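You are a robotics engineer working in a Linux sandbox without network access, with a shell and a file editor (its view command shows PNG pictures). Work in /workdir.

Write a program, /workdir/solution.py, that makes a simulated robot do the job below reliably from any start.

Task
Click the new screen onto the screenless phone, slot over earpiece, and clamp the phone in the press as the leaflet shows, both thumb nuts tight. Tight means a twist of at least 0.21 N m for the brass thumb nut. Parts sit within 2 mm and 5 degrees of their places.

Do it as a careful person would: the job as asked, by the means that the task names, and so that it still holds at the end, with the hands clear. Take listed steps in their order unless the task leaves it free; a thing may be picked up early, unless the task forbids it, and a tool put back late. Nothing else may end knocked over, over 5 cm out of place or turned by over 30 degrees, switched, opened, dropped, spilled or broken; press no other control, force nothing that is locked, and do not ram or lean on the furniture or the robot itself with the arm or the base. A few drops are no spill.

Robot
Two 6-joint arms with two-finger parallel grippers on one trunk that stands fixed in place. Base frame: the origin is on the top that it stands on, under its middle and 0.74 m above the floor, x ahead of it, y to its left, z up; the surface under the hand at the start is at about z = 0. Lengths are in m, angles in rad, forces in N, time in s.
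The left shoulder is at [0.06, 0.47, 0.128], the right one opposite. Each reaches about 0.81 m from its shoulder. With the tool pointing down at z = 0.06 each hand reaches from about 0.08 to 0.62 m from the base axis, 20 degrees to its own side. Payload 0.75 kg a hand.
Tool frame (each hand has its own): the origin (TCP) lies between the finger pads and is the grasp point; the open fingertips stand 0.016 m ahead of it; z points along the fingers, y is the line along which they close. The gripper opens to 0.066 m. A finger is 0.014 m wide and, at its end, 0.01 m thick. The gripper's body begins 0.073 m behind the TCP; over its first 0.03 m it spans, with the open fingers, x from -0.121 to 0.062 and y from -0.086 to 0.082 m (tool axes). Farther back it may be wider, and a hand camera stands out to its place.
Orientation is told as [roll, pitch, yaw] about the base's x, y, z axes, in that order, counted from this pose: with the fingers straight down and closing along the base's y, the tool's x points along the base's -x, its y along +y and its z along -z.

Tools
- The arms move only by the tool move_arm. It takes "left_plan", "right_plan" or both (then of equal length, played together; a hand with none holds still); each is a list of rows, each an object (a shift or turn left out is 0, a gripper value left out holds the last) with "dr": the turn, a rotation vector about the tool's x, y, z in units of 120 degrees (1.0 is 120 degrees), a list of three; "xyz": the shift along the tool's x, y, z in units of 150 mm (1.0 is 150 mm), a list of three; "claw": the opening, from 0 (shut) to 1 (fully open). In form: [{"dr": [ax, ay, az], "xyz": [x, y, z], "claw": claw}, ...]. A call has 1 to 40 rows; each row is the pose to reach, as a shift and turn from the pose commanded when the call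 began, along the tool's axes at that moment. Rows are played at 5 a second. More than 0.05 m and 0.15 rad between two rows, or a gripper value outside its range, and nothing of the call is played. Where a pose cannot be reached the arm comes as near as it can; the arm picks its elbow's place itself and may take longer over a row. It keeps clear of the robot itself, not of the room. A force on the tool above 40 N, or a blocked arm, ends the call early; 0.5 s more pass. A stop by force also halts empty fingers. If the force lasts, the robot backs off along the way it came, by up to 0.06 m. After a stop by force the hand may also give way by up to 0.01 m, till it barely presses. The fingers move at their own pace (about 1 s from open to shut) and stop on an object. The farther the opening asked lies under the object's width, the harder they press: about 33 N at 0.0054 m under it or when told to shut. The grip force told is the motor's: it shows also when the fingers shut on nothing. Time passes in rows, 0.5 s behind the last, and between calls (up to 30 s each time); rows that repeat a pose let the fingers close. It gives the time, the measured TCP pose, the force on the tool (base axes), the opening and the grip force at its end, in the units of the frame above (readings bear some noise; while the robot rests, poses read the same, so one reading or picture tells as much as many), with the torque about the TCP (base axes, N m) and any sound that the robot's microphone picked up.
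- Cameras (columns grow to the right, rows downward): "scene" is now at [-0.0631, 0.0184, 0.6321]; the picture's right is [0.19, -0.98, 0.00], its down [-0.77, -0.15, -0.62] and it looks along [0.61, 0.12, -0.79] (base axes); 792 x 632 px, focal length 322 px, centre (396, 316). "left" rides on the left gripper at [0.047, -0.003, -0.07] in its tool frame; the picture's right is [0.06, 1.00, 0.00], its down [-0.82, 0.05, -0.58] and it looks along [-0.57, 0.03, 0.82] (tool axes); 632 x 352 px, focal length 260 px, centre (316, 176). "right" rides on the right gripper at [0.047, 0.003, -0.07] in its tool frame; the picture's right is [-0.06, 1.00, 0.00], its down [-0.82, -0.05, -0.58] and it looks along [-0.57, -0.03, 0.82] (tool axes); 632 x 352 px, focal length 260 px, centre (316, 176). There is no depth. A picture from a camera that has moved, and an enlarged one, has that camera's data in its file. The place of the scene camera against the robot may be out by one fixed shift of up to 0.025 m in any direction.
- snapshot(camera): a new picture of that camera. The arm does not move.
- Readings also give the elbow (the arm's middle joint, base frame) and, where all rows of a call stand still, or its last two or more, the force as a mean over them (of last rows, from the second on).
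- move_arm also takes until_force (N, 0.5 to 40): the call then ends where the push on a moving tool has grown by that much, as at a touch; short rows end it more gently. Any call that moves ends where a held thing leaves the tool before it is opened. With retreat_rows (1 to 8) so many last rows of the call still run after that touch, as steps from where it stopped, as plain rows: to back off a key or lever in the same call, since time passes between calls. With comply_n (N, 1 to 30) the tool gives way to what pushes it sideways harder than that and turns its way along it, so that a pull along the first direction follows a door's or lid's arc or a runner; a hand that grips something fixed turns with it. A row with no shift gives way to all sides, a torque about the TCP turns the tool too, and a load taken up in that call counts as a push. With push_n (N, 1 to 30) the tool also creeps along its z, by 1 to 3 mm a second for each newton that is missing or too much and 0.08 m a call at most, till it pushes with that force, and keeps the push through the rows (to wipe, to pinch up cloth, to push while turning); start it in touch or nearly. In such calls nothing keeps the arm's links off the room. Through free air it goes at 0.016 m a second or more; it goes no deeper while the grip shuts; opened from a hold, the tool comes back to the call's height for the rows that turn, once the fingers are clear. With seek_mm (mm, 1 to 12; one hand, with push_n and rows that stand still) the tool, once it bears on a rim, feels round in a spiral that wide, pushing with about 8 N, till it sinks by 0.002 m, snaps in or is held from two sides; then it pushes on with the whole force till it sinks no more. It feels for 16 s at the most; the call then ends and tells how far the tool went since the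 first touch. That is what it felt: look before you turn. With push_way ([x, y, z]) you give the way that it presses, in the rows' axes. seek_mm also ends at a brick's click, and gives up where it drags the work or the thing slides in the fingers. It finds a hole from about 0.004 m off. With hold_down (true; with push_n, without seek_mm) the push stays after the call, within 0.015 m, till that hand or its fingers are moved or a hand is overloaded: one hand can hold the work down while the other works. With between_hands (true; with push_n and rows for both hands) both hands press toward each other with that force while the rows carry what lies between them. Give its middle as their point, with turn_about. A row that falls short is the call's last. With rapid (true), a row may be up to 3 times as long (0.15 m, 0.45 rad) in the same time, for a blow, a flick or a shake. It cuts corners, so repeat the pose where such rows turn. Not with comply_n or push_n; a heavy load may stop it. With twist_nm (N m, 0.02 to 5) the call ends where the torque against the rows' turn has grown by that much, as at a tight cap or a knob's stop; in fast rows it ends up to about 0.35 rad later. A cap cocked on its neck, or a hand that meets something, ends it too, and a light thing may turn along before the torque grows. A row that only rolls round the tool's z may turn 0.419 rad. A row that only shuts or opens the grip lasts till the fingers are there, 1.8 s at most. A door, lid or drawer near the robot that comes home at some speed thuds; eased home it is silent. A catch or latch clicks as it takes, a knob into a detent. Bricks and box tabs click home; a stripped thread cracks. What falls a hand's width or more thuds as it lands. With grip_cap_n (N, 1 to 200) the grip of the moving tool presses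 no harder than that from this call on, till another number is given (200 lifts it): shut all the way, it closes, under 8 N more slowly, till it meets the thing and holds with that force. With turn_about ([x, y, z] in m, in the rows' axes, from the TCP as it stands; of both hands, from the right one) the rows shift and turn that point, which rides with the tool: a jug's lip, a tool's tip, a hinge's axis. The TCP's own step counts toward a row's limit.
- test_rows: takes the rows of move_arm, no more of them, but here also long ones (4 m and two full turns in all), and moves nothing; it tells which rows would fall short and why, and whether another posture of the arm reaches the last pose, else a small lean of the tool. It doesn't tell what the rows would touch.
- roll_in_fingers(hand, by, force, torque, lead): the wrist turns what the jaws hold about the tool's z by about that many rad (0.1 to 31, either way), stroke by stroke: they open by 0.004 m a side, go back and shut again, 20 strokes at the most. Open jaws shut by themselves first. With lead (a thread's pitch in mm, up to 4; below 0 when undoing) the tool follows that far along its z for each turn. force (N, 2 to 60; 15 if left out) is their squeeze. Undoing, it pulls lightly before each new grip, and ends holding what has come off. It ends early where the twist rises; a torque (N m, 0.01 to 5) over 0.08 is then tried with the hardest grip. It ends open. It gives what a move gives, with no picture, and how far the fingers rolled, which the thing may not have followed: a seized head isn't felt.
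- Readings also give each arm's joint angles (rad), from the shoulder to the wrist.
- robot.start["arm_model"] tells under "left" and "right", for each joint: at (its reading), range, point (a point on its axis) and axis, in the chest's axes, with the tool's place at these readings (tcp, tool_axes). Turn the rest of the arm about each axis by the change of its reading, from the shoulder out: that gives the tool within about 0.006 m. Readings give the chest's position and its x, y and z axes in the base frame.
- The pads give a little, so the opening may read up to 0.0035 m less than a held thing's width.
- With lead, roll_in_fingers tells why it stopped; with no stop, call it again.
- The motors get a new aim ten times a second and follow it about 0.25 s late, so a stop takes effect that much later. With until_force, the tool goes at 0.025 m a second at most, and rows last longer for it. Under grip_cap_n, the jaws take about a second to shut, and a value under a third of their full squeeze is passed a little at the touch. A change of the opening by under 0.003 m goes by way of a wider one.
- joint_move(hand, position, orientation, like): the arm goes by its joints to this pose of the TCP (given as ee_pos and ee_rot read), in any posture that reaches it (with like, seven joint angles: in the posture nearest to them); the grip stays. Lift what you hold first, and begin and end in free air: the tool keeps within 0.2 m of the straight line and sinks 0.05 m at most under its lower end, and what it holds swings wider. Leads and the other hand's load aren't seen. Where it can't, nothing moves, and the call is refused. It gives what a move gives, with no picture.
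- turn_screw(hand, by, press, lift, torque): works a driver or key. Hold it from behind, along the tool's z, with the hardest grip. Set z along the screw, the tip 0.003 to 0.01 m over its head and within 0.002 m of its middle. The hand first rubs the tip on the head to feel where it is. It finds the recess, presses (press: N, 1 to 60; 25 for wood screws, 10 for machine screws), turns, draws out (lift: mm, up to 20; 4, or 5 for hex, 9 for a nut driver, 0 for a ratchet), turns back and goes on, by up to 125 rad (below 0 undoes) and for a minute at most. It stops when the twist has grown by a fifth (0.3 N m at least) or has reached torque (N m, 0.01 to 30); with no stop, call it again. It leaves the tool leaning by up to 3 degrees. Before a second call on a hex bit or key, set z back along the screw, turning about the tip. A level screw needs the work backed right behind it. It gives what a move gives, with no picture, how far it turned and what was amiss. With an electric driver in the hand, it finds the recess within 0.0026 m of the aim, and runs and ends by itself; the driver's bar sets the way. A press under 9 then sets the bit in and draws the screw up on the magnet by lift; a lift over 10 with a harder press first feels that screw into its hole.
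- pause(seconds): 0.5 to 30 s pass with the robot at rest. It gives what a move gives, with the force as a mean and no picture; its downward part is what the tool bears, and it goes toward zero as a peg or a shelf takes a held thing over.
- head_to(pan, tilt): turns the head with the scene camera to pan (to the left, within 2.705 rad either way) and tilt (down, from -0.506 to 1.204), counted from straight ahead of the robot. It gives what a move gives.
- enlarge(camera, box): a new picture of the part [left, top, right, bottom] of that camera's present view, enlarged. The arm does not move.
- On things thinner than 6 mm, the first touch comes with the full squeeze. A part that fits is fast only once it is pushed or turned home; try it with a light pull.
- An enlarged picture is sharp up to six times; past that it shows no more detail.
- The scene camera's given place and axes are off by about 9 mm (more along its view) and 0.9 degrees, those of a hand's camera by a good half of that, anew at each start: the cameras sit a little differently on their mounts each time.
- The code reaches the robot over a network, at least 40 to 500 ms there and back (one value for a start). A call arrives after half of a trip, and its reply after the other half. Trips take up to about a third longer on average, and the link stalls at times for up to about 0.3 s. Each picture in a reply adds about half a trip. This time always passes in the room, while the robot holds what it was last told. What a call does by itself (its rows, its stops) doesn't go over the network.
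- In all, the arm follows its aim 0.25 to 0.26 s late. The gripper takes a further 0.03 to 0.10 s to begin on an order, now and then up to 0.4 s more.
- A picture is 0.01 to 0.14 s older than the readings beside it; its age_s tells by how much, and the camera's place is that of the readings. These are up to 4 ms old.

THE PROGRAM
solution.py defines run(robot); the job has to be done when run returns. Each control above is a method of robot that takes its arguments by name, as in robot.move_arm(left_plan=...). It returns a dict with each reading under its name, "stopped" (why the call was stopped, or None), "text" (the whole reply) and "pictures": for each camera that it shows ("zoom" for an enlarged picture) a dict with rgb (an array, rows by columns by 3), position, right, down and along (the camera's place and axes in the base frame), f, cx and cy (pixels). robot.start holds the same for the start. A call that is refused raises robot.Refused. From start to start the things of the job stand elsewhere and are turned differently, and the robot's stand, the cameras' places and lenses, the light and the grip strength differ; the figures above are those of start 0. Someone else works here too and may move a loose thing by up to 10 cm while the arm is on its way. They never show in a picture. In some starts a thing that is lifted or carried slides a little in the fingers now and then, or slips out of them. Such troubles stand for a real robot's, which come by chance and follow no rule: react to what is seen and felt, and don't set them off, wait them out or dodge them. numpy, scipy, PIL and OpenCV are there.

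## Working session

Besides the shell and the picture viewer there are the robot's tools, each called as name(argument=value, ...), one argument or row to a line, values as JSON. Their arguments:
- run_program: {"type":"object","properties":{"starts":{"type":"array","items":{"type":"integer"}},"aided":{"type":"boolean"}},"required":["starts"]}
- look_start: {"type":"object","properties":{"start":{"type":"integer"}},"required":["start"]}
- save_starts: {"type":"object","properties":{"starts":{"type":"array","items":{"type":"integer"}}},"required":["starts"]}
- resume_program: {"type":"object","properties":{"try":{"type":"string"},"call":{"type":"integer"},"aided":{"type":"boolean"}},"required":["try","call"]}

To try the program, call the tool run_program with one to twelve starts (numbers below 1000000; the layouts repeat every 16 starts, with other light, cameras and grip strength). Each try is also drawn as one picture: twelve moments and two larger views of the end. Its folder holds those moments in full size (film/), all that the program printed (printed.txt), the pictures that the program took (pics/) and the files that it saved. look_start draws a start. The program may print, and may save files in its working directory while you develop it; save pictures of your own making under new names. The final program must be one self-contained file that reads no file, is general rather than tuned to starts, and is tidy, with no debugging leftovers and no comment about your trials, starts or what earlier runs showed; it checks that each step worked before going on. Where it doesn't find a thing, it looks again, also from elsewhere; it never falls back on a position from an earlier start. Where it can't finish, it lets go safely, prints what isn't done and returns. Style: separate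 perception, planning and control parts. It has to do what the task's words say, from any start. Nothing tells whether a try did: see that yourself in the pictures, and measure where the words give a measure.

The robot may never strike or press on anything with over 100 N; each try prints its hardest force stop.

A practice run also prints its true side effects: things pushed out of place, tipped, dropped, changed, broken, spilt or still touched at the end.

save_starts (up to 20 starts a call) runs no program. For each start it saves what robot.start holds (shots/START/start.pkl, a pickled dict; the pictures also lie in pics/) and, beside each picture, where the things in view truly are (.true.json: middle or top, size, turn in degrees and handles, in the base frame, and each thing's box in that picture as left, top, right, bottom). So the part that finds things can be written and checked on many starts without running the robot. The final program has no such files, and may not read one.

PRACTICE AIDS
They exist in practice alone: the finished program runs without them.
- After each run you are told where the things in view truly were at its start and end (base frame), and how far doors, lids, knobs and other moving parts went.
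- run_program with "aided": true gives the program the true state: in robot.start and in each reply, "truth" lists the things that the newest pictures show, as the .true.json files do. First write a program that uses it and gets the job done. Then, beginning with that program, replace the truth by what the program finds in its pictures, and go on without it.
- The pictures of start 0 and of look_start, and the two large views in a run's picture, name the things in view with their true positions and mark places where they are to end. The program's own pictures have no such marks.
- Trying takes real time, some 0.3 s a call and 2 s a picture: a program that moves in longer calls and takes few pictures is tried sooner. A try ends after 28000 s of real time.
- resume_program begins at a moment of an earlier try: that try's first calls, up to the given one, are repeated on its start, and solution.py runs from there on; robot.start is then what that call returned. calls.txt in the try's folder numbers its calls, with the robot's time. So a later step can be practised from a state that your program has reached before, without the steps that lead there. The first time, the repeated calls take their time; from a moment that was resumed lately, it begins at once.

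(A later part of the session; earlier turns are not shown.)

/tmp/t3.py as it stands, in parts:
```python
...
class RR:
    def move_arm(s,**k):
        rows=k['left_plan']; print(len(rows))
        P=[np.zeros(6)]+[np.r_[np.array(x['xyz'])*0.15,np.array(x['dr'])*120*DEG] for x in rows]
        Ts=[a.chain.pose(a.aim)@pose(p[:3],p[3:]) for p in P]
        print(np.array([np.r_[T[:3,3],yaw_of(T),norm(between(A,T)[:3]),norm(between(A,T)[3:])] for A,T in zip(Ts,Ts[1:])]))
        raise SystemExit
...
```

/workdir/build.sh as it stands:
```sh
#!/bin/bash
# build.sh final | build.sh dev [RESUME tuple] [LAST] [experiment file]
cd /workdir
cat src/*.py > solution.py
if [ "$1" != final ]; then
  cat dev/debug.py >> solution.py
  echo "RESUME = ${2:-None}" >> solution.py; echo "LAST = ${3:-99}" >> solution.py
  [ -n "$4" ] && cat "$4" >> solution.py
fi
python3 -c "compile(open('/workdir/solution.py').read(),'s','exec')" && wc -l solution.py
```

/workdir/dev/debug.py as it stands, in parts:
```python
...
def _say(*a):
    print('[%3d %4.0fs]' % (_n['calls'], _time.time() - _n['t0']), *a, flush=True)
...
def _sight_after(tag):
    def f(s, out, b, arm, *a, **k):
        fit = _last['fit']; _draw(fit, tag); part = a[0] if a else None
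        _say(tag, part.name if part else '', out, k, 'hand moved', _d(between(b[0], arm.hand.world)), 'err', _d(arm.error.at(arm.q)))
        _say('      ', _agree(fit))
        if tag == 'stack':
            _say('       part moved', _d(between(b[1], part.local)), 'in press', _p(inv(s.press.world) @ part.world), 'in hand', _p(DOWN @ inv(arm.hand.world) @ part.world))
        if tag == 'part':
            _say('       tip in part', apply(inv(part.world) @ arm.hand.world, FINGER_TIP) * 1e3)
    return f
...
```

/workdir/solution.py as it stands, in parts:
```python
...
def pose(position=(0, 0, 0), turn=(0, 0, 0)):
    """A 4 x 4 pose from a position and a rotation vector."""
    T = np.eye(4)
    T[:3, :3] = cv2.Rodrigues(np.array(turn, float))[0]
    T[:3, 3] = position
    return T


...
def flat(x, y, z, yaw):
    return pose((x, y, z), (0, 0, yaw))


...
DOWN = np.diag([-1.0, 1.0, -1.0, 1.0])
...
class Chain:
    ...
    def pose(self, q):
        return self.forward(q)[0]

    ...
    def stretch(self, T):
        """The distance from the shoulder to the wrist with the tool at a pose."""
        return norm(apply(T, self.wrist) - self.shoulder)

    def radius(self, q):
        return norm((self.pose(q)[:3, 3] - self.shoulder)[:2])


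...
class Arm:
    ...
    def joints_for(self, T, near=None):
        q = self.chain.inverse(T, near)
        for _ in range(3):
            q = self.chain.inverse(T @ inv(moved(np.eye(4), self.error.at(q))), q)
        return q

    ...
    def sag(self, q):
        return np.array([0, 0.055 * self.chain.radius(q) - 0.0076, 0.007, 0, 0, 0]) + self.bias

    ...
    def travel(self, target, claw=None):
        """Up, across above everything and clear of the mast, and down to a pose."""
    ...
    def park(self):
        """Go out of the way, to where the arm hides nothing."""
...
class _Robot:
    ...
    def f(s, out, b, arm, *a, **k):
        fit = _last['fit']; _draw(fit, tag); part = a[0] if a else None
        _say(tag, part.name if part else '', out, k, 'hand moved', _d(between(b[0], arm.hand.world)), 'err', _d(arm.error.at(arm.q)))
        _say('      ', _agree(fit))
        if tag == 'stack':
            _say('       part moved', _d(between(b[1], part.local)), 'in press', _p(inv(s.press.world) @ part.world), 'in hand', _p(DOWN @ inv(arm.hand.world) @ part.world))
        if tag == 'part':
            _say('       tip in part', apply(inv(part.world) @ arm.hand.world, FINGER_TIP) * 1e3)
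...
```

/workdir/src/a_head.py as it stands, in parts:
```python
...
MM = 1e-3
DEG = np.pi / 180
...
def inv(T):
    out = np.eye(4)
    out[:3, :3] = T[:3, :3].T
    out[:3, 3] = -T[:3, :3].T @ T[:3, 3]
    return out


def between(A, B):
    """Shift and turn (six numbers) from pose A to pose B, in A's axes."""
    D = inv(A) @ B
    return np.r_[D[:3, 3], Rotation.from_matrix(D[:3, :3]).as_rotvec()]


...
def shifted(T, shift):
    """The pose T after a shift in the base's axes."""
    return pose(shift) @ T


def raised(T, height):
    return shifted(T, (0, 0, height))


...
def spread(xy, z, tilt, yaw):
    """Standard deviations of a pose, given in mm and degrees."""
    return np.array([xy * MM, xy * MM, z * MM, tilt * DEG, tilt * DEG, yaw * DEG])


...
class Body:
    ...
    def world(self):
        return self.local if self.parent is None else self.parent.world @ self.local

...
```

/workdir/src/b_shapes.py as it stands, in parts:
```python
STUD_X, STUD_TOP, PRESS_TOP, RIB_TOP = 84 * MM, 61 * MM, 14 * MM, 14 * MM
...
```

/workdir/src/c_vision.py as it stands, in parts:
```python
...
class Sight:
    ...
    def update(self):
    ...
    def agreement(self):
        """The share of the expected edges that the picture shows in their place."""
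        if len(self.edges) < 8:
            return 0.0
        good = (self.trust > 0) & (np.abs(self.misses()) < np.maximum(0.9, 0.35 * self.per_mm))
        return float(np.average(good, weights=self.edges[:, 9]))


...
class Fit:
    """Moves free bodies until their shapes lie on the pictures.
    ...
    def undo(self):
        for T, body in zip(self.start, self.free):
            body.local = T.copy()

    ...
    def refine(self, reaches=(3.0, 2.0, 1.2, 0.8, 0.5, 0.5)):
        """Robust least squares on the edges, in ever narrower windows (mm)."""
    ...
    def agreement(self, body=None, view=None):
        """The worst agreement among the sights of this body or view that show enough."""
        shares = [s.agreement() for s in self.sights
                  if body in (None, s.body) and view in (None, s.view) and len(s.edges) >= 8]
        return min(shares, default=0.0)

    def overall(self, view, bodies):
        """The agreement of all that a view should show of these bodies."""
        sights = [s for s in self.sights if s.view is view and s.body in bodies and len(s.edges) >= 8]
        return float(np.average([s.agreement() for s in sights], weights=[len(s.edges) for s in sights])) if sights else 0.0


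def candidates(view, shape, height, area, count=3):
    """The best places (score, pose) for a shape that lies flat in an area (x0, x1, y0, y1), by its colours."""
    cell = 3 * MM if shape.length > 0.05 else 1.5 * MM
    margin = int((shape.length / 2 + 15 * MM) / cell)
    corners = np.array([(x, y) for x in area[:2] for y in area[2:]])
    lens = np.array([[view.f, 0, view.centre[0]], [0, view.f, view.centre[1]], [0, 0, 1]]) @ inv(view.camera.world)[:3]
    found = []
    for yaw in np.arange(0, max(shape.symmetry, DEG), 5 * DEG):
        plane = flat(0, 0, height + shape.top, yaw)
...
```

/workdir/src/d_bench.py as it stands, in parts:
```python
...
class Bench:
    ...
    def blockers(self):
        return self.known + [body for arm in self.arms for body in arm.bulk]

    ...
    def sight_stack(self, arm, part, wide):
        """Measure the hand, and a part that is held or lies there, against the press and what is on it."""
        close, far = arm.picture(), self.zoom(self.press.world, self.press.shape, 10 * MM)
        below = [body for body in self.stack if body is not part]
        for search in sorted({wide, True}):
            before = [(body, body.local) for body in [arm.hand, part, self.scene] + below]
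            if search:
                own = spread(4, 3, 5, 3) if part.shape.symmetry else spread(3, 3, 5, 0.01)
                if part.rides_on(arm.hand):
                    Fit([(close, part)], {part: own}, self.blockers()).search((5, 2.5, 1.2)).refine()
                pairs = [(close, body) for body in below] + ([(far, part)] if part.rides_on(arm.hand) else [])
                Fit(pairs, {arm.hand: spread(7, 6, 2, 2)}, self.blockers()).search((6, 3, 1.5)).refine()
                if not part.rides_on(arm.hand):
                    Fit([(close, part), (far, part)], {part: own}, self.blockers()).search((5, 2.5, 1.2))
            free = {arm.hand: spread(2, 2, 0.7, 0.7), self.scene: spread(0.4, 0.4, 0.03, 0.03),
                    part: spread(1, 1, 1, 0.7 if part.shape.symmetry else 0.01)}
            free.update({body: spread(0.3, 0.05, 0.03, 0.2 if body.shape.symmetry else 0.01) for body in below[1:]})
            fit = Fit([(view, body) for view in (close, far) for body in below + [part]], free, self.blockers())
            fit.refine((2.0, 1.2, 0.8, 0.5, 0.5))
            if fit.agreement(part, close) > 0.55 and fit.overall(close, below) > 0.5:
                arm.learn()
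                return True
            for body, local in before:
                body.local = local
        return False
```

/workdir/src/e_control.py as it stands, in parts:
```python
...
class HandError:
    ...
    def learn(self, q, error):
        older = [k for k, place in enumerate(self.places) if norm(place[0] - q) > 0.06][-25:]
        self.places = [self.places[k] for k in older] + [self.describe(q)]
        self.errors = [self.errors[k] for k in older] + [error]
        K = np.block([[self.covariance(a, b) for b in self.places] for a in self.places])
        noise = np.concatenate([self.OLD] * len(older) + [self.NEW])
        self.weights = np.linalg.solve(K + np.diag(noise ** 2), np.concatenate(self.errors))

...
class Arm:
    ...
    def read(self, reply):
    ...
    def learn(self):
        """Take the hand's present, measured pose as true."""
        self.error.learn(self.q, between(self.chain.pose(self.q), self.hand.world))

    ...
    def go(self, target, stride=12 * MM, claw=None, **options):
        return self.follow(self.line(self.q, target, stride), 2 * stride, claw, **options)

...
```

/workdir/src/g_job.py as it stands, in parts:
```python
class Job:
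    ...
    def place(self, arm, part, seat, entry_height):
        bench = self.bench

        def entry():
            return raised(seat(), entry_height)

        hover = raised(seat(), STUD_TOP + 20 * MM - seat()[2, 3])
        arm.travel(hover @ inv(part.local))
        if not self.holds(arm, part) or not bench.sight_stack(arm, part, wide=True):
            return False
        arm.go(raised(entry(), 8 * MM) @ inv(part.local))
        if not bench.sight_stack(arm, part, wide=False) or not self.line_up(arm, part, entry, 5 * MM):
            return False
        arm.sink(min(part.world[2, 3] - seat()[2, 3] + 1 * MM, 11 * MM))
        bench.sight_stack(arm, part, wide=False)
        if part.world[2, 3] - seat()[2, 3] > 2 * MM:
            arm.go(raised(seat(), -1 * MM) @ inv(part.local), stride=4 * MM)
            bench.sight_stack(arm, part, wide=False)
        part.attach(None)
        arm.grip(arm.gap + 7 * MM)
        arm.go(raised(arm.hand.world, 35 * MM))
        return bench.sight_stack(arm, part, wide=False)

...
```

```bash
cd /workdir; python3 - <<'EOF'
s=open('/workdir/src/d_bench.py').read()
old=s[s.index("            free = {arm.hand: spread(2, 2, 0.7, 0.7), self.scene"):s.index("            for body, local in before:")]
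new='''            free = {arm.hand: spread(2, 2, 0.7, 0.7) if search else spread(0.5, 0.3, 0.2, 0.2),
                    self.scene: spread(0.1, 0.1, 0.02, 0.02),
                    part: spread(1, 1, 1, 0.7 if part.shape.symmetry else 0.01)}
            free.update({body: spread(0.3, 0.05, 0.03, 0.2 if body.shape.symmetry else 0.01) for body in below[1:]})
            fit = Fit([(view, body) for view in (close, far) for body in below + [part]], free, self.blockers())
            fit.refine((2.0, 1.2, 0.8, 0.5, 0.5))
            ties = [share for share in (fit.overall(close, below), fit.overall(far, [part])) if share is not None]
            if fit.agreement(part, close) > 0.55 and ties and min(ties) > 0.45:
                arm.learn()
                return True
'''
s=s.replace(old,new)
open('/workdir/src/d_bench.py','w').write(s)
s=open('/workdir/src/c_vision.py').read()
old=s[s.index("    def overall(self"):s.index("def candidates")]
new='''    def overall(self, view, bodies):
        """The agreement of all that a view should show of these bodies, or None if that is too little."""
        sights = [s for s in self.sights if s.view is view and s.body in bodies]
        counts = [len(s.edges) * (len(s.edges) >= 8) for s in sights]
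        return float(np.average([s.agreement() for s in sights], weights=counts)) if sum(counts) >= 25 else None


'''
s=s.replace(old,new)
open('/workdir/src/c_vision.py','w').write(s)
s=open('/workdir/src/g_job.py').read()
s=s.replace("hover = raised(seat(), STUD_TOP + 20 * MM - seat()[2, 3])","hover = shifted(seat(), (45 * MM, 0, STUD_TOP + 15 * MM - seat()[2, 3]))")
s=s.replace('''        arm.go(raised(entry(), 8 * MM) @ inv(part.local))
''','''        arm.go(raised(seat(), STUD_TOP + 10 * MM - seat()[2, 3]) @ inv(part.local))
        if entry()[2, 3] < STUD_TOP - 5 * MM:
            arm.go(raised(entry(), 8 * MM) @ inv(part.local))
''')
open('/workdir/src/g_job.py','w').write(s)
s=open('/workdir/dev/debug.py').read()
s=s.replace('''        if tag == 'part':
''','''            far = [v for v, _ in fit.pairs if v.camera is s.scene]; close = [v for v, _ in fit.pairs if v.camera is not s.scene]
            if far and out:
                T0 = part.world.copy(); f2 = Fit([(far[0], part)] + [(far[0], x) for x in s.stack if x is not part], {part: spread(20, 20, 5, 5 if part.shape.symmetry else .01), s.scene: spread(5, 5, 1, 1)}, s.blockers()).refine((1, .8, .5, .5))
                _say('       scene-only shift (base)', (part.world - T0)[:3, 3] * 1e3, 'rot', between(T0, part.world)[3:] / DEG); f2.undo()
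        if tag == 'part':
''')
open('/workdir/dev/debug.py','w').write(s)
EOF
./build.sh dev "('009_start0',1,13)" 3
```

```text
1550 solution.py
```

resume_program(
  try="009_start0",
  call=13,
)

```text
start 0: the program ran to its end; ended at 222 s after 108 calls; force stops 0; side effects: none; picture: runs/010_start0/film.png
truly, at the start (base frame, m): green phone mould middle [0.169, 0.252, 0.014], turned -137.0 degrees; screenless pink phone middle [0.165, -0.232, 0.018], turned -93.0 degrees; black press pad middle [0.329, 0.379, 0.018], turned -95.0 degrees; red pressure plate middle [0.411, 0.371, 0.019], turned -95.0 degrees; new white screen middle [0.251, -0.236, 0.015], turned -93.0 degrees; brass thumb nut middle [0.141, 0.04, 0.008], turned 117.0 degrees; brass thumb nut middle [0.447, -0.216, 0.008], turned 65.0 degrees; grey press mat middle [0.327, 0.379, 0.007], turned -95.0 degrees; grey screen mat middle [0.242, -0.258, 0.007], turned -93.0 degrees; screen press leaflet middle [0.639, 0.113, 0.133], turned -84.0 degrees
truly, at the end (base frame, m): green phone mould middle [0.321, 0.059, 0.02], turned -90.0 degrees; screenless pink phone middle [0.32, 0.06, 0.026], turned -90.0 degrees; black press pad middle [0.329, 0.379, 0.018], turned -95.0 degrees; red pressure plate middle [0.411, 0.371, 0.019], turned -95.0 degrees; new white screen middle [0.321, 0.06, 0.03], turned -90.0 degrees; brass thumb nut middle [0.141, 0.04, 0.008], turned 117.0 degrees; brass thumb nut middle [0.447, -0.216, 0.008], turned 65.0 degrees; grey press mat middle [0.327, 0.379, 0.007], turned -95.0 degrees; screen press leaflet middle [0.639, 0.113, 0.133], turned -84.0 degrees; grey screen mat middle [0.242, -0.258, 0.007], turned -93.0 degrees
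6 c.mould:1.00/12 c.screen:0.99/106 f.press:0.94/218 f.mould:0.98/123 f.phone:0.75/24 f.screen:0.99/68
[111  368s]        part moved (-0.09 -0.00 -0.02 | 0.05 -0.03 -0.01) in press (0.2 -1.1 36.3 | 0.3 0.1 -179.8) in hand (-4.5 -0.1 -15.8 | 0.2 -20.0 179.9)
[111  368s]        scene-only shift (base) [-0.53 -0.1   0.8 ] rot [ 0.14  0.03 -0.01]
[112  371s]     r sink 6 rows; at (320.2 55.8 49.8 | -0.2 -20.5 90.1) lag [ -0.1 -22.    7.1   1.  -12.1   1.2] F [-0.1, -0.6, 1.2] gap 55.4
[114  377s] stack screen True {'wide': False} hand moved (0.03 0.04 -0.23 | -0.01 -0.10 0.04) err (8.08 -1.48 -0.84 | -0.58 1.50 -3.53)
[114  377s]        c.press:0.95/79 c.mould:0.93/17 c.screen:1.00/106 f.press:0.93/220 f.mould:0.96/119 f.phone:0.70/21 f.screen:1.00/68
[114  377s]        part moved (0.13 0.00 0.02 | -0.08 0.04 0.03) in press (0.5 -1.5 33.4 | 0.3 0.6 179.9) in hand (-4.7 -0.1 -15.8 | 0.1 -20.0 180.0)
[114  377s]        scene-only shift (base) [-0.51 -0.11  0.84] rot [ 0.1  -0.12  0.02]
[115  379s]     r follow 3 rows; at (319.2 55.4 49.6 | -0.1 -20.4 90.1) lag [  0.2 -18.    8.6   2.5  -4.9   0.3] F [-3.1, -4.2, 0.4] gap 55.4
[117  383s] stack screen True {'wide': False} hand moved (-0.18 -0.18 0.13 | 0.07 0.00 0.00) err (7.91 -1.66 -0.70 | -0.51 1.49 -3.53)
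[117  383s]        c.press:0.92/83 c.mould:1.00/14 c.screen:1.00/106 f.press:0.94/219 f.mould:0.94/117 f.phone:0.59/19 f.screen:1.00/68
[117  383s]        part moved (-0.12 0.01 -0.01 | 0.04 -0.03 -0.03) in press (0.5 -0.6 32.9 | 0.3 0.3 180.0) in hand (-4.5 -0.1 -15.8 | 0.1 -20.0 179.9)
[117  383s]        scene-only shift (base) [-0.44 -0.09  0.71] rot [ 0.17 -0.03 -0.  ]
[118  385s]     r grip 1 rows; at (319.2 55.8 49.4 | -0.1 -20.4 90.0) lag [  0.3 -17.1   7.6   3.8  -4.2   1.5] F [-2.7, -5.6, -0.1] gap 62.2
[119  386s]     r follow 5 rows; at (320.0 55.5 80.8 | -0.0 -20.0 89.6) lag [ 0.5 17.3  4.5 -1.7 -3.6  4.9] F [0.5, 2.4, -2.5] gap 62.2
[121  393s] stack screen True {'wide': False} hand moved (-0.09 0.11 0.91 | -0.17 -0.11 -0.05) err (7.90 -1.74 0.24 | -0.64 1.41 -3.57)
[121  393s]        c.press:0.94/104 c.mould:0.80/43 c.phone:0.86/28 c.screen:1.00/98 f.press:0.91/229 f.mould:0.98/142 f.phone:0.74/42 f.screen:0.89/102
[121  393s]        part moved (0.39 -0.02 -4.40 | -0.19 -0.01 0.14) in press (0.1 -0.7 28.5 | 0.1 0.3 -179.9) in hand (-17.1 0.3 -48.3 | 0.0 -19.7 -179.5)
[121  393s]        scene-only shift (base) [-1.56 -0.3   2.49] rot [-0.07 -0.19 -0.08]
[121  393s] === saved state 4 at call 121
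```

```bash
cd /workdir; cut -c1-210 runs/010_start0/printed.txt | head -150
```

```text
[ 13   23s] === step 1 put the mould on the studs
[ 13   23s] plan mould (np.float64(0.52), 'left', 'grasp', '(4.0 0.0 18.3 | 0.0 0.0 0.0)', 'goal', '(318.8 56.5 14.0 | 0.0 0.0 -90.0)')
[ 14   26s]     l follow 11 rows; at (162.9 245.1 84.5 | -0.6 4.7 -136.9) lag [-1.5 -4.9 -3.6  4.7  1.6 -0.2] F [-0.2, -0.3, 1.8] gap 66.1
[ 15   29s] part mould True {'wide': True} hand moved (-0.15 0.65 0.83 | 0.26 0.37 -0.37) err (0.96 0.51 -0.42 | 1.09 0.77 -1.76)
[ 15   29s]        c.mould:0.97/107
[ 15   29s]        tip in part [-4.28 -0.96 59.41]
[ 16   31s]     l follow 5 rows; at (162.8 243.5 38.6 | -0.6 4.7 -137.1) lag [-0.3 -2.  -9.1  4.5  4.5 -4.1] F [-0.3, 0.2, 1.6] gap 66.1
[ 17   34s] part mould True {'wide': False} hand moved (0.53 0.11 -0.12 | 0.04 -0.01 0.00) err (1.53 0.49 -0.56 | 1.09 0.70 -1.71)
[ 17   34s]        c.mould:0.99/104
[ 17   34s]        tip in part [-0.09 -0.12 14.64]
[ 18   35s]     l follow 5 rows; at (163.3 243.9 26.0 | -0.6 4.7 -137.4) lag [  2.7  -4.3 -10.3   4.5   6.3  -8.9] F [0.7, -0.4, 2.2] gap 66.1
[ 19   37s]     l grip 1 rows; at (163.3 244.8 24.9 | -0.4 4.8 -137.0) lag [ 2.6 -4.2 -5.2  1.9  0.2  0.1] F [-0.7, 1.0, 3.5] gap 51.2
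[ 20   40s]     l follow 7 rows; at (163.0 245.4 48.9 | -0.7 4.7 -136.9) lag [ 0.8 13.5  7.7 -0.9 -3.6  3. ] F [0.6, -0.2, -3.8] gap 51.2
[ 21   47s]     l follow 22 rows; at (363.4 52.5 94.7 | -0.1 0.1 -90.0) lag [  3.5 -13.8  -7.6  -4.6   6.4  -4.9] F [1.1, 0.1, 0.6] gap 51.2
[ 23   54s] stack mould True {'wide': True} hand moved (-1.17 0.28 0.60 | 0.45 0.36 -0.27) err (-0.46 0.79 0.33 | 1.01 1.24 -1.86)
[ 23   54s]        c.press:0.96/52 c.mould:0.98/98 f.press:0.90/264 f.mould:0.98/189
[ 23   54s]        part moved (0.15 -0.57 -0.35 | 0.31 -0.04 0.01) in press (-0.8 -44.8 77.0 | -0.0 0.2 -179.7) in hand (-4.2 0.1 -16.9 | 0.5 -0.2 0.1)
[ 23   54s]        scene-only shift (base) [-0.02  0.1   0.03] rot [ 0.08 -0.15 -0.09]
[ 24   58s]     l follow 5 rows; at (315.9 52.2 83.7 | -0.7 0.5 -89.9) lag [ 0.6 13.8  1.2 -2.4 -0.5  2.5] F [4.5, -6.3, -1.8] gap 51.2
[ 26   62s] stack mould True {'wide': False} hand moved (-0.26 0.26 0.19 | -0.17 0.08 0.03) err (-0.41 1.18 0.28 | 0.69 1.32 -1.77)
[ 26   62s]        c.press:0.96/23 c.mould:0.95/98 f.press:0.95/142 f.mould:0.99/161
[ 26   62s]        part moved (0.01 0.04 0.09 | -0.16 0.05 -0.02) in press (-0.1 2.7 66.5 | -0.3 0.4 -179.9) in hand (-4.2 0.1 -16.8 | 0.3 -0.1 0.0)
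[ 26   62s]        scene-only shift (base) [-0.2  -0.04  0.11] rot [0.06 0.06 0.02]
[ 27   67s]     l dither 17 rows; at (317.9 53.4 80.4 | -0.2 0.1 -90.1) lag [ 0.8  1.9  5.1 -1.3  1.8 -1.6] F [-0.5, 1.1, -1.1] gap 51.2
[ 28   73s]     l dither 17 rows; at (319.0 51.7 82.8 | -0.0 -0.3 -89.7) lag [ 0.4  1.1 -1.9 -0.1  2.   4.8] F [-1.3, 0.5, -1.9] gap 51.2
[ 30   78s] stack mould True {'wide': False} hand moved (0.04 0.03 0.20 | -0.07 -0.05 0.03) err (-0.36 1.19 0.54 | 0.61 1.27 -1.73)
[ 30   78s]        c.press:1.00/14 c.mould:0.98/98 f.press:0.94/147 f.mould:0.99/164
[ 30   78s]        part moved (-0.08 -0.06 -0.06 | -0.09 -0.07 0.05) in press (-0.5 -0.2 65.4 | 0.3 -0.6 -179.7) in hand (-4.2 0.1 -16.9 | 0.2 -0.2 0.1)
[ 30   78s]        scene-only shift (base) [-0.29 -0.06  0.26] rot [0.03 0.09 0.04]
[ 31   81s]     l sink 7 rows; at (318.5 52.5 73.0 | -0.5 0.6 -89.8) lag [  0.4 -13.2  -0.5  -0.5   0.2   2.9] F [-1.9, 4.1, -1.1] gap 51.2
[ 33   85s] stack mould True {'wide': False} hand moved (0.01 0.12 0.01 | -0.14 -0.03 0.01) err (-0.34 1.29 0.49 | 0.47 1.24 -1.73)
[ 33   85s]        c.press:0.56/27 c.mould:0.97/98 f.press:0.96/131 f.mould:0.99/161
[ 33   85s]        part moved (-0.01 0.00 -0.04 | -0.05 0.00 0.00) in press (0.6 0.3 55.9 | -0.2 0.3 -179.7) in hand (-4.3 0.1 -16.9 | 0.2 -0.2 0.1)
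[ 33   85s]        scene-only shift (base) [-0.33 -0.08  0.36] rot [0.02 0.1  0.05]
[ 34   90s]     l follow 12 rows; at (319.8 51.1 32.5 | 0.1 0.0 -90.0) lag [  0.4 -12.4 -12.2  -2.1   6.3   4.5] F [0.2, 0.4, 1.9] gap 51.2
[ 36   94s] stack mould True {'wide': False} hand moved (0.06 -0.29 0.00 | 0.08 -0.14 0.09) err (-0.12 0.91 0.56 | 0.50 1.07 -1.61)
[ 36   94s]        c.press:0.93/66 c.mould:0.96/91 f.press:0.92/205 f.mould:0.97/137
[ 36   94s]        part moved (-0.35 0.01 0.27 | 0.04 0.06 -0.01) in press (-0.7 -0.8 15.5 | 0.2 -0.4 180.0) in hand (-4.6 0.1 -16.6 | 0.2 -0.1 0.1)
[ 36   94s]        scene-only shift (base) [-0.08 -0.01  0.17] rot [0.08 0.09 0.07]
[ 37   96s]     l grip 1 rows; at (319.0 50.6 31.5 | -0.1 -0.4 -90.2) lag [  0.2 -12.   -9.5   2.3   1.    0.6] F [0.0, -0.6, 1.1] gap 58.4
[ 38   98s]     l follow 5 rows; at (319.2 50.3 64.0 | -0.3 -0.2 -90.1) lag [-0.1 16.6  4.6  3.1 -4.3  0.7] F [0.5, -0.4, -2.5] gap 58.4
[ 40  102s] stack mould True {'wide': False} hand moved (-0.26 0.02 0.31 | -0.02 -0.11 -0.00) err (-0.48 1.03 0.81 | 0.53 1.00 -1.65)
[ 40  102s]        c.press:0.93/100 c.mould:0.98/96 f.press:0.90/231 f.mould:0.99/190
[ 40  102s]        part moved (-0.04 -0.18 -1.52 | -0.30 0.46 0.04) in press (-0.7 -0.6 14.0 | -0.1 0.1 -180.0) in hand (-5.9 0.4 -49.4 | 0.2 0.5 0.2)
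[ 40  102s]        scene-only shift (base) [ 0.17  0.02 -0.25] rot [0.17 0.04 0.03]
[ 40  102s] === saved state 2 at call 40
[ 40  102s] === step 2 lay the phone in the mould
[ 40  103s] plan phone (np.float64(1.91), 'right', 'grasp', '(1.6 -0.0 19.4 | 0.0 -20.0 180.0)', 'goal', '(319.4 55.7 22.0 | 0.0 0.0 -89.9)')
[ 41  107s]     l follow 22 rows; at (301.0 470.5 220.5 | 0.2 -0.3 -0.1) lag [ 5.1  9.8 -8.7 -0.7 -7.5 -3.8] F [3.1, -0.3, 1.6] gap 58.4
[ 43  113s]     r follow 20 rows; at (164.6 -238.7 90.3 | 0.2 -20.1 87.4) lag [-3.  -7.9 -4.  -5.1  0.4  6.2] F [-0.2, -0.3, 1.5] gap 65.6
[ 44  117s] part phone True {'wide': True} hand moved (10.53 -2.66 0.34 | -0.84 1.18 -3.74) err (10.53 -2.66 0.34 | -0.84 1.18 -3.74)
[ 44  117s]        c.phone:1.00/160
[ 44  117s]        tip in part [10.34  2.27 57.88]
[ 45  119s]     r follow 5 rows; at (163.4 -238.7 43.2 | 0.4 -20.0 87.5) lag [-0.3 -8.8 -7.3 -5.   8.8  7.6] F [1.7, -0.7, 2.5] gap 65.6
[ 46  120s] part phone True {'wide': False} hand moved (-0.10 -0.19 -0.16 | -0.24 -0.05 -0.01) err (10.05 -2.71 -0.11 | -1.01 1.13 -3.76)
[ 46  120s]        c.phone:0.96/170
[ 46  120s]        tip in part [ 0.41 -1.36 14.85]
[ 47  123s]     r dither 17 rows; at (164.9 -238.7 43.6 | -0.0 -20.1 87.7) lag [ 2.5 -0.7 -0.1 -8.4  0.7  5.2] F [1.2, -0.8, -0.8] gap 65.6
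[ 48  126s]     r follow 5 rows; at (164.7 -238.6 30.6 | 0.2 -20.1 87.2) lag [ 3.3 -7.3 -5.  -8.1 -0.7 13.1] F [-0.2, 0.6, 2.1] gap 65.6
[ 49  129s]     r dither 17 rows; at (165.7 -238.9 31.7 | 0.2 -20.2 87.2) lag [-5.  -0.9  0.3  1.4  1.1 -1.9] F [0.5, 0.9, -0.7] gap 65.6
[ 50  132s]     r grip 1 rows; at (165.6 -238.8 31.8 | 0.3 -20.1 87.1) lag [-0.4  0.4 -1.2 -3.1  2.3  6. ] F [0.2, 0.2, 0.1] gap 58.4
[ 51  134s]     r follow 6 rows; at (165.2 -238.6 57.3 | 0.1 -20.1 87.3) lag [ 4.8  8.   6.1 -4.8 -3.1  5. ] F [0.9, 0.4, -3.9] gap 58.4
[ 52  144s]     r follow 27 rows; at (365.0 54.3 98.2 | -0.0 -20.3 89.8) lag [  4.  -15.4  -4.4  -0.6  -0.4   1.4] F [-0.3, 0.0, 0.7] gap 58.4
[ 54  151s] stack phone True {'wide': True} hand moved (-1.35 1.13 -1.80 | -0.98 -0.05 -0.15) err (8.44 -2.14 -0.78 | -1.15 1.43 -3.30)
[ 54  151s]        c.press:0.92/33 c.mould:0.94/17 c.phone:0.93/168 f.press:0.94/242 f.mould:1.00/205 f.phone:0.96/116
[ 54  151s]        part moved (-0.12 0.86 0.05 | 0.16 0.01 -0.30) in press (1.0 -44.8 80.7 | -0.6 0.4 -179.8) in hand (-4.5 -0.1 -19.0 | 0.2 -19.9 -180.0)
[ 54  151s]        scene-only shift (base) [ 0.71  0.2  -1.01] rot [ 0.36  0.09 -0.  ]
[ 55  156s]     r follow 5 rows; at (316.2 53.8 85.3 | 0.5 -19.5 90.4) lag [ 0.4 15.6 -0.9  6.2  0.8 -9.7] F [4.2, 6.9, -0.5] gap 58.4
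[ 56  159s]     r follow 5 rows; at (318.8 53.4 56.4 | 0.2 -20.1 90.0) lag [  4.4 -16.8  -4.   -2.9   4.3   2.9] F [0.4, 0.7, 1.1] gap 58.4
[ 58  164s] stack phone True {'wide': False} hand moved (-0.30 0.41 -0.08 | 0.08 0.11 -0.19) err (8.62 -1.78 -0.75 | -0.81 1.52 -3.53)
[ 58  164s]        c.press:0.92/53 c.phone:0.93/168 f.press:0.94/217 f.mould:0.97/131 f.phone:0.97/113
[ 58  164s]        part moved (0.10 0.02 0.04 | -0.24 0.02 -0.02) in press (-0.6 0.3 36.9 | -0.0 0.0 -179.8) in hand (-4.6 -0.1 -19.0 | 0.0 -19.9 -180.0)
[ 58  164s]        scene-only shift (base) [ 0.5   0.15 -0.84] rot [ 0.31  0.08 -0.03]
[ 59  170s]     r dither 17 rows; at (318.2 53.6 50.0 | -0.3 -20.2 90.5) lag [ 1.8 -2.9  6.3 -0.4 -1.9 -4.5] F [-1.2, -2.2, -1.9] gap 58.4
[ 60  176s]     r dither 17 rows; at (318.8 56.2 53.1 | -0.3 -20.6 90.2) lag [ 2.4 -0.9 -6.6  1.3  2.   1.5] F [-0.8, -2.1, -2.0] gap 58.4
[ 61  182s]     r dither 17 rows; at (318.0 53.9 49.0 | 0.0 -20.2 90.0) lag [ 1.3 -0.2  4.9  3.2 -1.5  0.2] F [-0.3, -0.4, -2.1] gap 58.4
[ 62  188s]     r dither 17 rows; at (320.2 53.7 50.0 | -0.3 -20.1 89.9) lag [-0.2  1.2 -1.9 -4.2  2.7  5.8] F [-2.7, -3.1, -1.2] gap 58.4
[ 63  194s]     r dither 17 rows; at (318.4 53.7 47.9 | -0.0 -20.1 90.3) lag [ 0.5  2.5  3.3  3.3 -0.2 -5.4] F [0.7, 0.9, -2.3] gap 58.4
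[ 65  198s] stack phone True {'wide': False} hand moved (-0.17 -0.09 -0.15 | 0.08 -0.05 -0.00) err (8.44 -1.80 -0.90 | -0.73 1.46 -3.55)
[ 65  198s]        c.press:0.89/83 c.mould:0.80/10 c.phone:0.97/168 f.press:0.94/215 f.mould:0.99/114 f.phone:0.99/113
[ 65  198s]        part moved (0.10 -0.00 0.03 | -0.10 0.02 0.02) in press (-0.5 0.2 28.5 | 0.0 0.2 -179.7) in hand (-4.7 -0.1 -18.9 | -0.1 -19.8 -180.0)
[ 65  198s]        scene-only shift (base) [ 0.8   0.17 -1.21] rot [ 0.24 -0.02  0.  ]
[ 66  205s]     r dither 17 rows; at (321.3 55.2 52.9 | -0.5 -20.5 90.2) lag [-1.9 -0.6 -6.7 -0.2  2.  -1.3] F [0.2, 1.5, -1.3] gap 58.4
[ 67  211s]     r dither 17 rows; at (319.7 53.3 50.1 | -0.3 -20.0 90.2) lag [-0.6 -0.4  0.5 -2.2  3.8 -0.1] F [-0.8, -2.4, -1.6] gap 58.4
[ 68  218s]     r dither 17 rows; at (320.2 54.9 51.3 | -0.5 -20.4 90.1) lag [ 0.4 -0.1 -2.8 -3.2 -0.6  3.8] F [1.8, 2.8, -0.6] gap 58.4
[ 69  225s]     r dither 17 rows; at (318.5 53.5 46.8 | -0.3 -20.0 90.2) lag [ 1.6  1.8  8.  -1.6 -6.1  0.1] F [0.2, 3.1, -1.6] gap 58.4
[ 70  231s]     r dither 17 rows; at (319.8 53.5 49.3 | -0.3 -20.1 90.1) lag [-0.6 -0.   3.1 -1.3 -1.2  0.7] F [1.9, 1.7, -0.5] gap 58.4
[ 72  236s] stack phone True {'wide': False} hand moved (0.16 0.12 0.08 | -0.02 0.00 -0.07) err (8.61 -1.73 -0.80 | -0.74 1.46 -3.62)
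[ 72  236s]        c.press:0.93/82 c.mould:0.86/14 c.phone:0.91/168 f.press:0.96/210 f.mould:0.99/126 f.phone:0.99/113
[ 72  236s]        part moved (0.01 0.00 0.01 | -0.03 -0.01 -0.00) in press (-0.9 -1.1 29.5 | 0.2 0.2 -180.0) in hand (-4.7 -0.1 -18.9 | -0.1 -19.8 -180.0)
[ 72  236s]        scene-only shift (base) [ 0.67  0.14 -0.98] rot [ 0.23 -0.01  0.02]
[ 73  243s]     r dither 17 rows; at (319.4 55.0 51.2 | -0.2 -20.3 90.0) lag [ 0.4  1.  -4.7  0.9  3.6  3.3] F [0.5, 0.2, -0.5] gap 58.4
[ 74  249s]     r dither 17 rows; at (319.1 54.3 48.9 | -0.3 -20.4 90.1) lag [-0.1 -0.3  6.2  4.1 -7.2 -1.6] F [-0.4, 1.4, -1.6] gap 58.4
[ 75  256s]     r dither 17 rows; at (319.7 54.4 50.3 | -0.5 -20.2 90.3) lag [ 0.3  0.5 -0.8 -1.5  0.1 -0.7] F [1.8, 3.8, -1.0] gap 58.4
[ 77  259s] stack phone True {'wide': False} hand moved (-0.17 -0.14 -0.32 | 0.09 0.11 -0.12) err (8.42 -1.86 -1.12 | -0.65 1.57 -3.74)
[ 77  259s]        c.press:0.92/80 c.mould:0.92/12 c.phone:0.93/168 f.press:0.95/212 f.mould:0.93/119 f.phone:0.99/113
[ 77  259s]        part moved (-0.16 -0.00 -0.06 | 0.01 -0.03 -0.01) in press (0.3 -1.3 30.9 | 0.5 0.2 -179.8) in hand (-4.5 -0.1 -19.0 | -0.1 -19.9 -180.0)
[ 77  259s]        scene-only shift (base) [ 0.62  0.19 -1.2 ] rot [ 0.18  0.18 -0.12]
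[ 78  263s]     r sink 7 rows; at (319.4 53.6 44.8 | -0.4 -19.7 90.3) lag [ -0.1 -19.4   3.9   0.   -4.2  -1.2] F [0.1, -0.4, 0.4] gap 58.4
[ 80  266s] stack phone True {'wide': False} hand moved (-0.03 0.14 0.33 | -0.04 -0.13 0.07) err (8.41 -1.71 -0.79 | -0.70 1.44 -3.67)
[ 80  266s]        c.press:0.98/81 c.mould:0.80/32 c.phone:0.98/168 f.press:0.94/212 f.mould:0.98/115 f.phone:1.00/113
[ 80  266s]        part moved (0.08 -0.00 0.03 | -0.01 0.03 0.02) in press (-0.6 -0.7 24.8 | 0.2 -0.0 -179.9) in hand (-4.6 -0.1 -19.0 | -0.1 -19.8 -180.0)
[ 80  266s]        scene-only shift (base) [ 0.62  0.13 -1.02] rot [ 0.11  0.05 -0.02]
[ 81  267s]     r follow 3 rows; at (319.2 54.0 43.3 | -0.2 -20.0 90.2) lag [  0.1 -14.1  -9.   -3.2   7.7  -3.3] F [0.0, 0.8, 1.3] gap 58.4
[ 83  270s] stack phone True {'wide': False} hand moved (0.06 -0.10 -0.10 | 0.08 -0.04 0.07) err (8.45 -1.80 -0.91 | -0.61 1.40 -3.60)
[ 83  270s]        c.press:0.93/82 c.mould:0.89/38 c.phone:0.98/168 f.press:0.94/211 f.mould:0.98/115 f.phone:1.00/113
[ 83  270s]        part moved (0.09 0.00 0.03 | -0.02 0.03 -0.01) in press (-0.4 -0.7 23.7 | 0.1 0.1 -180.0) in hand (-4.7 -0.1 -18.9 | -0.1 -19.8 -180.0)
[ 83  271s]        scene-only shift (base) [ 0.75  0.14 -1.13] rot [ 0.21 -0.02 -0.02]
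[ 84  272s]     r grip 1 rows; at (319.8 54.2 42.4 | -0.3 -20.2 89.8) lag [ -0.1 -13.6  -5.9  -3.4   0.3   2.7] F [1.0, 2.1, 0.3] gap 66.2
[ 85  274s]     r follow 5 rows; at (319.7 54.5 74.3 | -0.2 -20.2 90.0) lag [ -0.3  14.5   9.7   6.9  -9.6 -10.7] F [0.5, 1.2, -2.5] gap 66.2
[ 87  277s] stack phone True {'wide': False} hand moved (0.01 0.05 0.31 | 0.02 0.07 -0.05) err (8.50 -1.95 -0.56 | -0.61 1.49 -3.61)
[ 87  277s]        c.press:0.92/105 c.mould:0.97/51 c.phone:0.99/157 f.press:0.94/230 f.mould:0.98/142 f.phone:0.97/141
[ 87  277s]        part moved (0.02 -0.00 -1.83 | -0.42 -0.02 0.02) in press (-0.5 -0.7 21.9 | -0.3 0.1 -179.9) in hand (-16.5 0.3 -49.1 | -0.6 -19.9 -179.8)
[ 87  278s]        scene-only shift (base) [ 0.8   0.16 -1.26] rot [ 0.24  0.02 -0.03]
[ 87  278s] === saved state 3 at call 87
[ 87  278s] === step 3 click the screen on
[ 87  278s] plan screen (np.float64(2.0), 'right', 'grasp', '(1.6 -0.0 16.6 | 0.0 -20.0 180.0)', 'goal', '(319.5 56.0 30.0 | 0.0 0.0 -89.9)')
[ 88  283s]     r follow 22 rows; at (249.8 -240.5 92.3 | 0.4 -20.2 87.6) lag [ -1.1  -6.8 -11.6  -1.2  10.8  -4.8] F [0.2, 0.3, 1.5] gap 66.2
[ 89  285s] part screen True {'wide': True} hand moved (-2.82 1.06 -2.10 | -0.41 -0.02 0.00) err (5.61 0.45 -2.04 | -1.45 1.04 -3.53)
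[ 89  285s]        c.screen:1.00/88
[ 89  285s]        tip in part [-1.97 -0.54 63.65]
[ 90  287s]     r follow 6 rows; at (250.0 -239.2 43.6 | 0.5 -20.1 87.4) lag [ -1.5  -4.1 -15.9  -6.6  11.6   8. ] F [0.5, 0.0, 2.4] gap 66.2
[ 91  289s] part screen True {'wide': False} hand moved (-0.28 0.36 -0.40 | -0.01 -0.18 -0.07) err (5.19 1.24 -2.32 | -1.53 0.72 -3.60)
[ 91  289s]        c.screen:1.00/105
[ 91  289s]        tip in part [-1.29  0.56 12.49]
[ 92  291s]     r follow 5 rows; at (250.0 -239.5 32.0 | 0.2 -20.4 87.6) lag [ -3.5  -6.5 -10.4   0.8   3.9  -3.5] F [1.1, -0.1, 2.7] gap 66.2
[ 93  292s]     r grip 1 rows; at (250.1 -239.5 31.7 | 0.2 -20.3 87.4) lag [ -2.9  -5.5 -10.5  -1.    2.7   0.4] F [0.7, -1.3, 7.4] gap 55.4
[ 94  295s]     r follow 7 rows; at (250.3 -239.1 56.8 | 0.0 -20.2 87.3) lag [ 1.5 10.2  5.6 -4.1 -6.3  8.7] F [0.8, 0.7, -3.5] gap 55.4
[ 95  303s]     r follow 25 rows; at (363.8 56.3 95.6 | -0.2 -20.6 90.5) lag [ -1.1 -18.8  -0.   -1.2  -2.7  -0. ] F [-0.7, 1.1, 2.1] gap 55.4
[ 97  309s] stack screen True {'wide': True} hand moved (-0.44 0.66 -0.10 | 0.29 0.00 -0.23) err (7.91 -1.25 -0.85 | -0.63 1.44 -3.63)
[ 97  309s]        c.press:0.93/43 c.phone:0.99/43 c.screen:0.91/106 f.press:0.93/242 f.mould:0.99/162 f.phone:0.99/222 f.screen:0.91/70
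[ 97  309s]        part moved (-0.40 1.18 -0.14 | 0.04 0.00 -0.09) in press (1.7 -44.5 79.2 | 0.6 0.4 -179.6) in hand (-4.5 -0.1 -15.8 | 0.1 -20.1 179.9)
[ 97  309s]        scene-only shift (base) [ 1.38  0.34 -1.79] rot [ 0.33 -0.16 -0.16]
[ 98  313s]     r follow 5 rows; at (317.7 55.4 83.6 | -0.2 -19.9 90.7) lag [ 0.1 14.2 -2.3  1.4 -2.6 -9.3] F [3.5, 6.6, -1.1] gap 55.4
[ 99  316s]     r follow 5 rows; at (317.6 56.4 57.8 | -0.1 -20.3 90.7) lag [  3.9 -13.3 -11.8  -3.6   8.1  -0.3] F [-0.2, 1.5, 1.1] gap 55.4
[101  320s] stack screen True {'wide': False} hand moved (-0.23 -0.05 0.09 | 0.07 0.14 0.11) err (8.16 -1.68 -0.75 | -0.54 1.58 -3.51)
[101  320s]        c.press:0.94/66 c.screen:0.99/106 f.press:0.95/218 f.mould:0.99/113 f.phone:0.57/24 f.screen:0.95/68
[101  320s]        part moved (-0.02 -0.01 -0.03 | 0.10 0.01 -0.02) in press (1.5 1.1 41.1 | 0.3 0.0 -179.6) in hand (-4.5 -0.1 -15.9 | 0.2 -20.1 179.9)
[101  320s]        scene-only shift (base) [-0.74 -0.14  1.18] rot [ 0.16 -0.1  -0.03]
[102  326s]     r dither 17 rows; at (320.6 55.7 52.8 | -0.4 -20.7 90.5) lag [-0.3 -2.3  0.  -1.2 -3.2 -3.7] F [1.8, 3.2, 0.0] gap 55.4
[103  332s]     r dither 17 rows; at (318.6 55.1 51.0 | 0.1 -20.6 89.8) lag [ 1.  -2.5  6.1  3.1 -3.9  5.2] F [-0.2, -0.6, -1.4] gap 55.4
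[104  338s]     r dither 17 rows; at (320.9 55.4 52.8 | -0.1 -20.6 90.4) lag [-2.4 -0.  -4.5  2.8  3.6 -6.5] F [-0.9, -1.5, -1.6] gap 55.4
[105  344s]     r dither 17 rows; at (318.1 54.5 50.4 | 0.1 -20.2 90.3) lag [ 1.8 -0.1  2.4 -0.1  4.3 -1.1] F [-0.7, -0.9, -1.2] gap 55.4
[106  351s]     r dither 17 rows; at (320.2 56.0 50.6 | -0.0 -20.3 90.3) lag [-0.3  6.4 -9.5  0.3  6.6 -1.5] F [-0.3, 0.2, -0.3] gap 55.4
[108  356s] stack screen True {'wide': False} hand moved (-0.03 -0.06 -0.02 | 0.02 -0.06 -0.02) err (8.08 -1.70 -0.79 | -0.54 1.51 -3.53)
[108  356s]        c.press:0.96/78 c.mould:0.86/14 c.screen:1.00/106 f.press:0.94/223 f.mould:0.98/118 f.phone:0.63/22 f.screen:1.00/68
[108  356s]        part moved (0.17 0.00 0.02 | -0.05 0.05 0.02) in press (0.8 -1.5 33.9 | 0.1 0.3 -179.8) in hand (-4.6 -0.1 -15.8 | 0.1 -20.0 179.9)
[108  356s]        scene-only shift (base) [-0.82 -0.18  1.28] rot [0.06 0.01 0.01]
[109  363s]     r dither 17 rows; at (320.1 55.3 53.1 | -0.1 -20.3 90.4) lag [-0.6  0.3 -7.3 -1.1 10.1 -1.6] F [-1.3, -2.4, -0.8] gap 55.4
[111  368s] stack screen True {'wide': False} hand moved (-0.04 0.21 0.17 | -0.04 0.08 -0.04) err (8.07 -1.50 -0.60 | -0.57 1.60 -3.56)
```

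View /workdir/runs/010_start0/fit_121_stack.jpg

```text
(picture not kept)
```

```bash
cd /workdir; cat > dev/exp1.py <<'EOF'
def experiment(job):
    robot=job.robot; A=job.arms
    for a in A: a.park()
    goals={'left':flat(0.30,0.30,0.12,-1.57)@DOWN,'right':flat(0.30,0.02,0.12,1.57)@DOWN@pose(turn=(0,-20*DEG,0))}
    if A[1].chain.stretch(goals['right'])>0.59: goals['right']=flat(0.30,0.02,0.12,1.57)@DOWN@pose(turn=(0,20*DEG,0))
    q0={}
    for a in A: a.travel(goals[a.side]); q0[a.side]=a.joints_for(goals[a.side],a.q)
    def goq(seq):
        plans={}
        for a in A:
            o=a.chain.pose(a.aim); rows=[]
            for d in seq(a):
                aim=q0[a.side]+d-a.sag(q0[a.side]); st=between(o,a.chain.pose(aim)); rows.append({'xyz':list(st[:3]/0.15),'dr':list(st[3:]/(120*DEG))})
            a.aim=aim; plans[a.side+'_plan']=rows
        r=robot.move_arm(**plans)
        for a in A: a.read(r)
        return np.array([a.q-q0[a.side] for a in A])*1e3
    band={a.side:np.array([3.5,5.5+18*a.chain.radius(q0[a.side]),7.5,4.5,5,5])*1e-3 for a in A}
    s=np.array([1,1,-1,1,1,1.])
    rng=np.random.default_rng(0)
    np.set_printoptions(precision=1)
    for name,R,ramp,sg in (('A R6',6,[1],1),('B R15',15,[1],1),('C R15 ramp3',15,[.33,.67,1],1),('D R15 ease',15,[.6,.9,1],1),('E R15 rev',15,[1],-1),('F R6 ramp3',6,[.5,.75,1],1)):
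        E=[]
        for k in range(8):
            g=rng.uniform(-3e-3,3e-3,6)
            def seq(a):
                b=band[a.side]; back=g-sg*s*(b+R*1e-3); fwd=g+sg*s*b
                return [back,back]+[back+(fwd-back)*t for t in ramp]+[fwd,g]
            E.append(goq(seq)-g*1e3)
        E=np.array(E); print(name)
        for i,a in enumerate(A): print('  ',a.side,E[:,i].mean(0),'sd',E[:,i].std(0))
    print('single joint steps')
    for j in (0,2,3,4,5):
        out=[]
        for k in range(7):
            d=[6,-3,2,-8,4,4,-2][k]*1e-3; now={a.side:a.q-q0[a.side] for a in A}
            def seq(a):
                g=now[a.side].copy(); g[j]+=d; f=g.copy(); f[j]+=np.sign(d)*band[a.side][j]
                return [f,f,g]
            e=goq(seq)-np.array([now[a.side] for a in A])*1e3
            out.append(np.r_[d*1e3,e[:,j],np.abs(np.delete(e,j,1)).max(1)])
        print('joint',j); print(np.array(out).T)
EOF
./build.sh dev None 99 dev/exp1.py; sed -i 's/^_wrap(Arm, .play., _played)//' solution.py
```

```text
1592 solution.py
```

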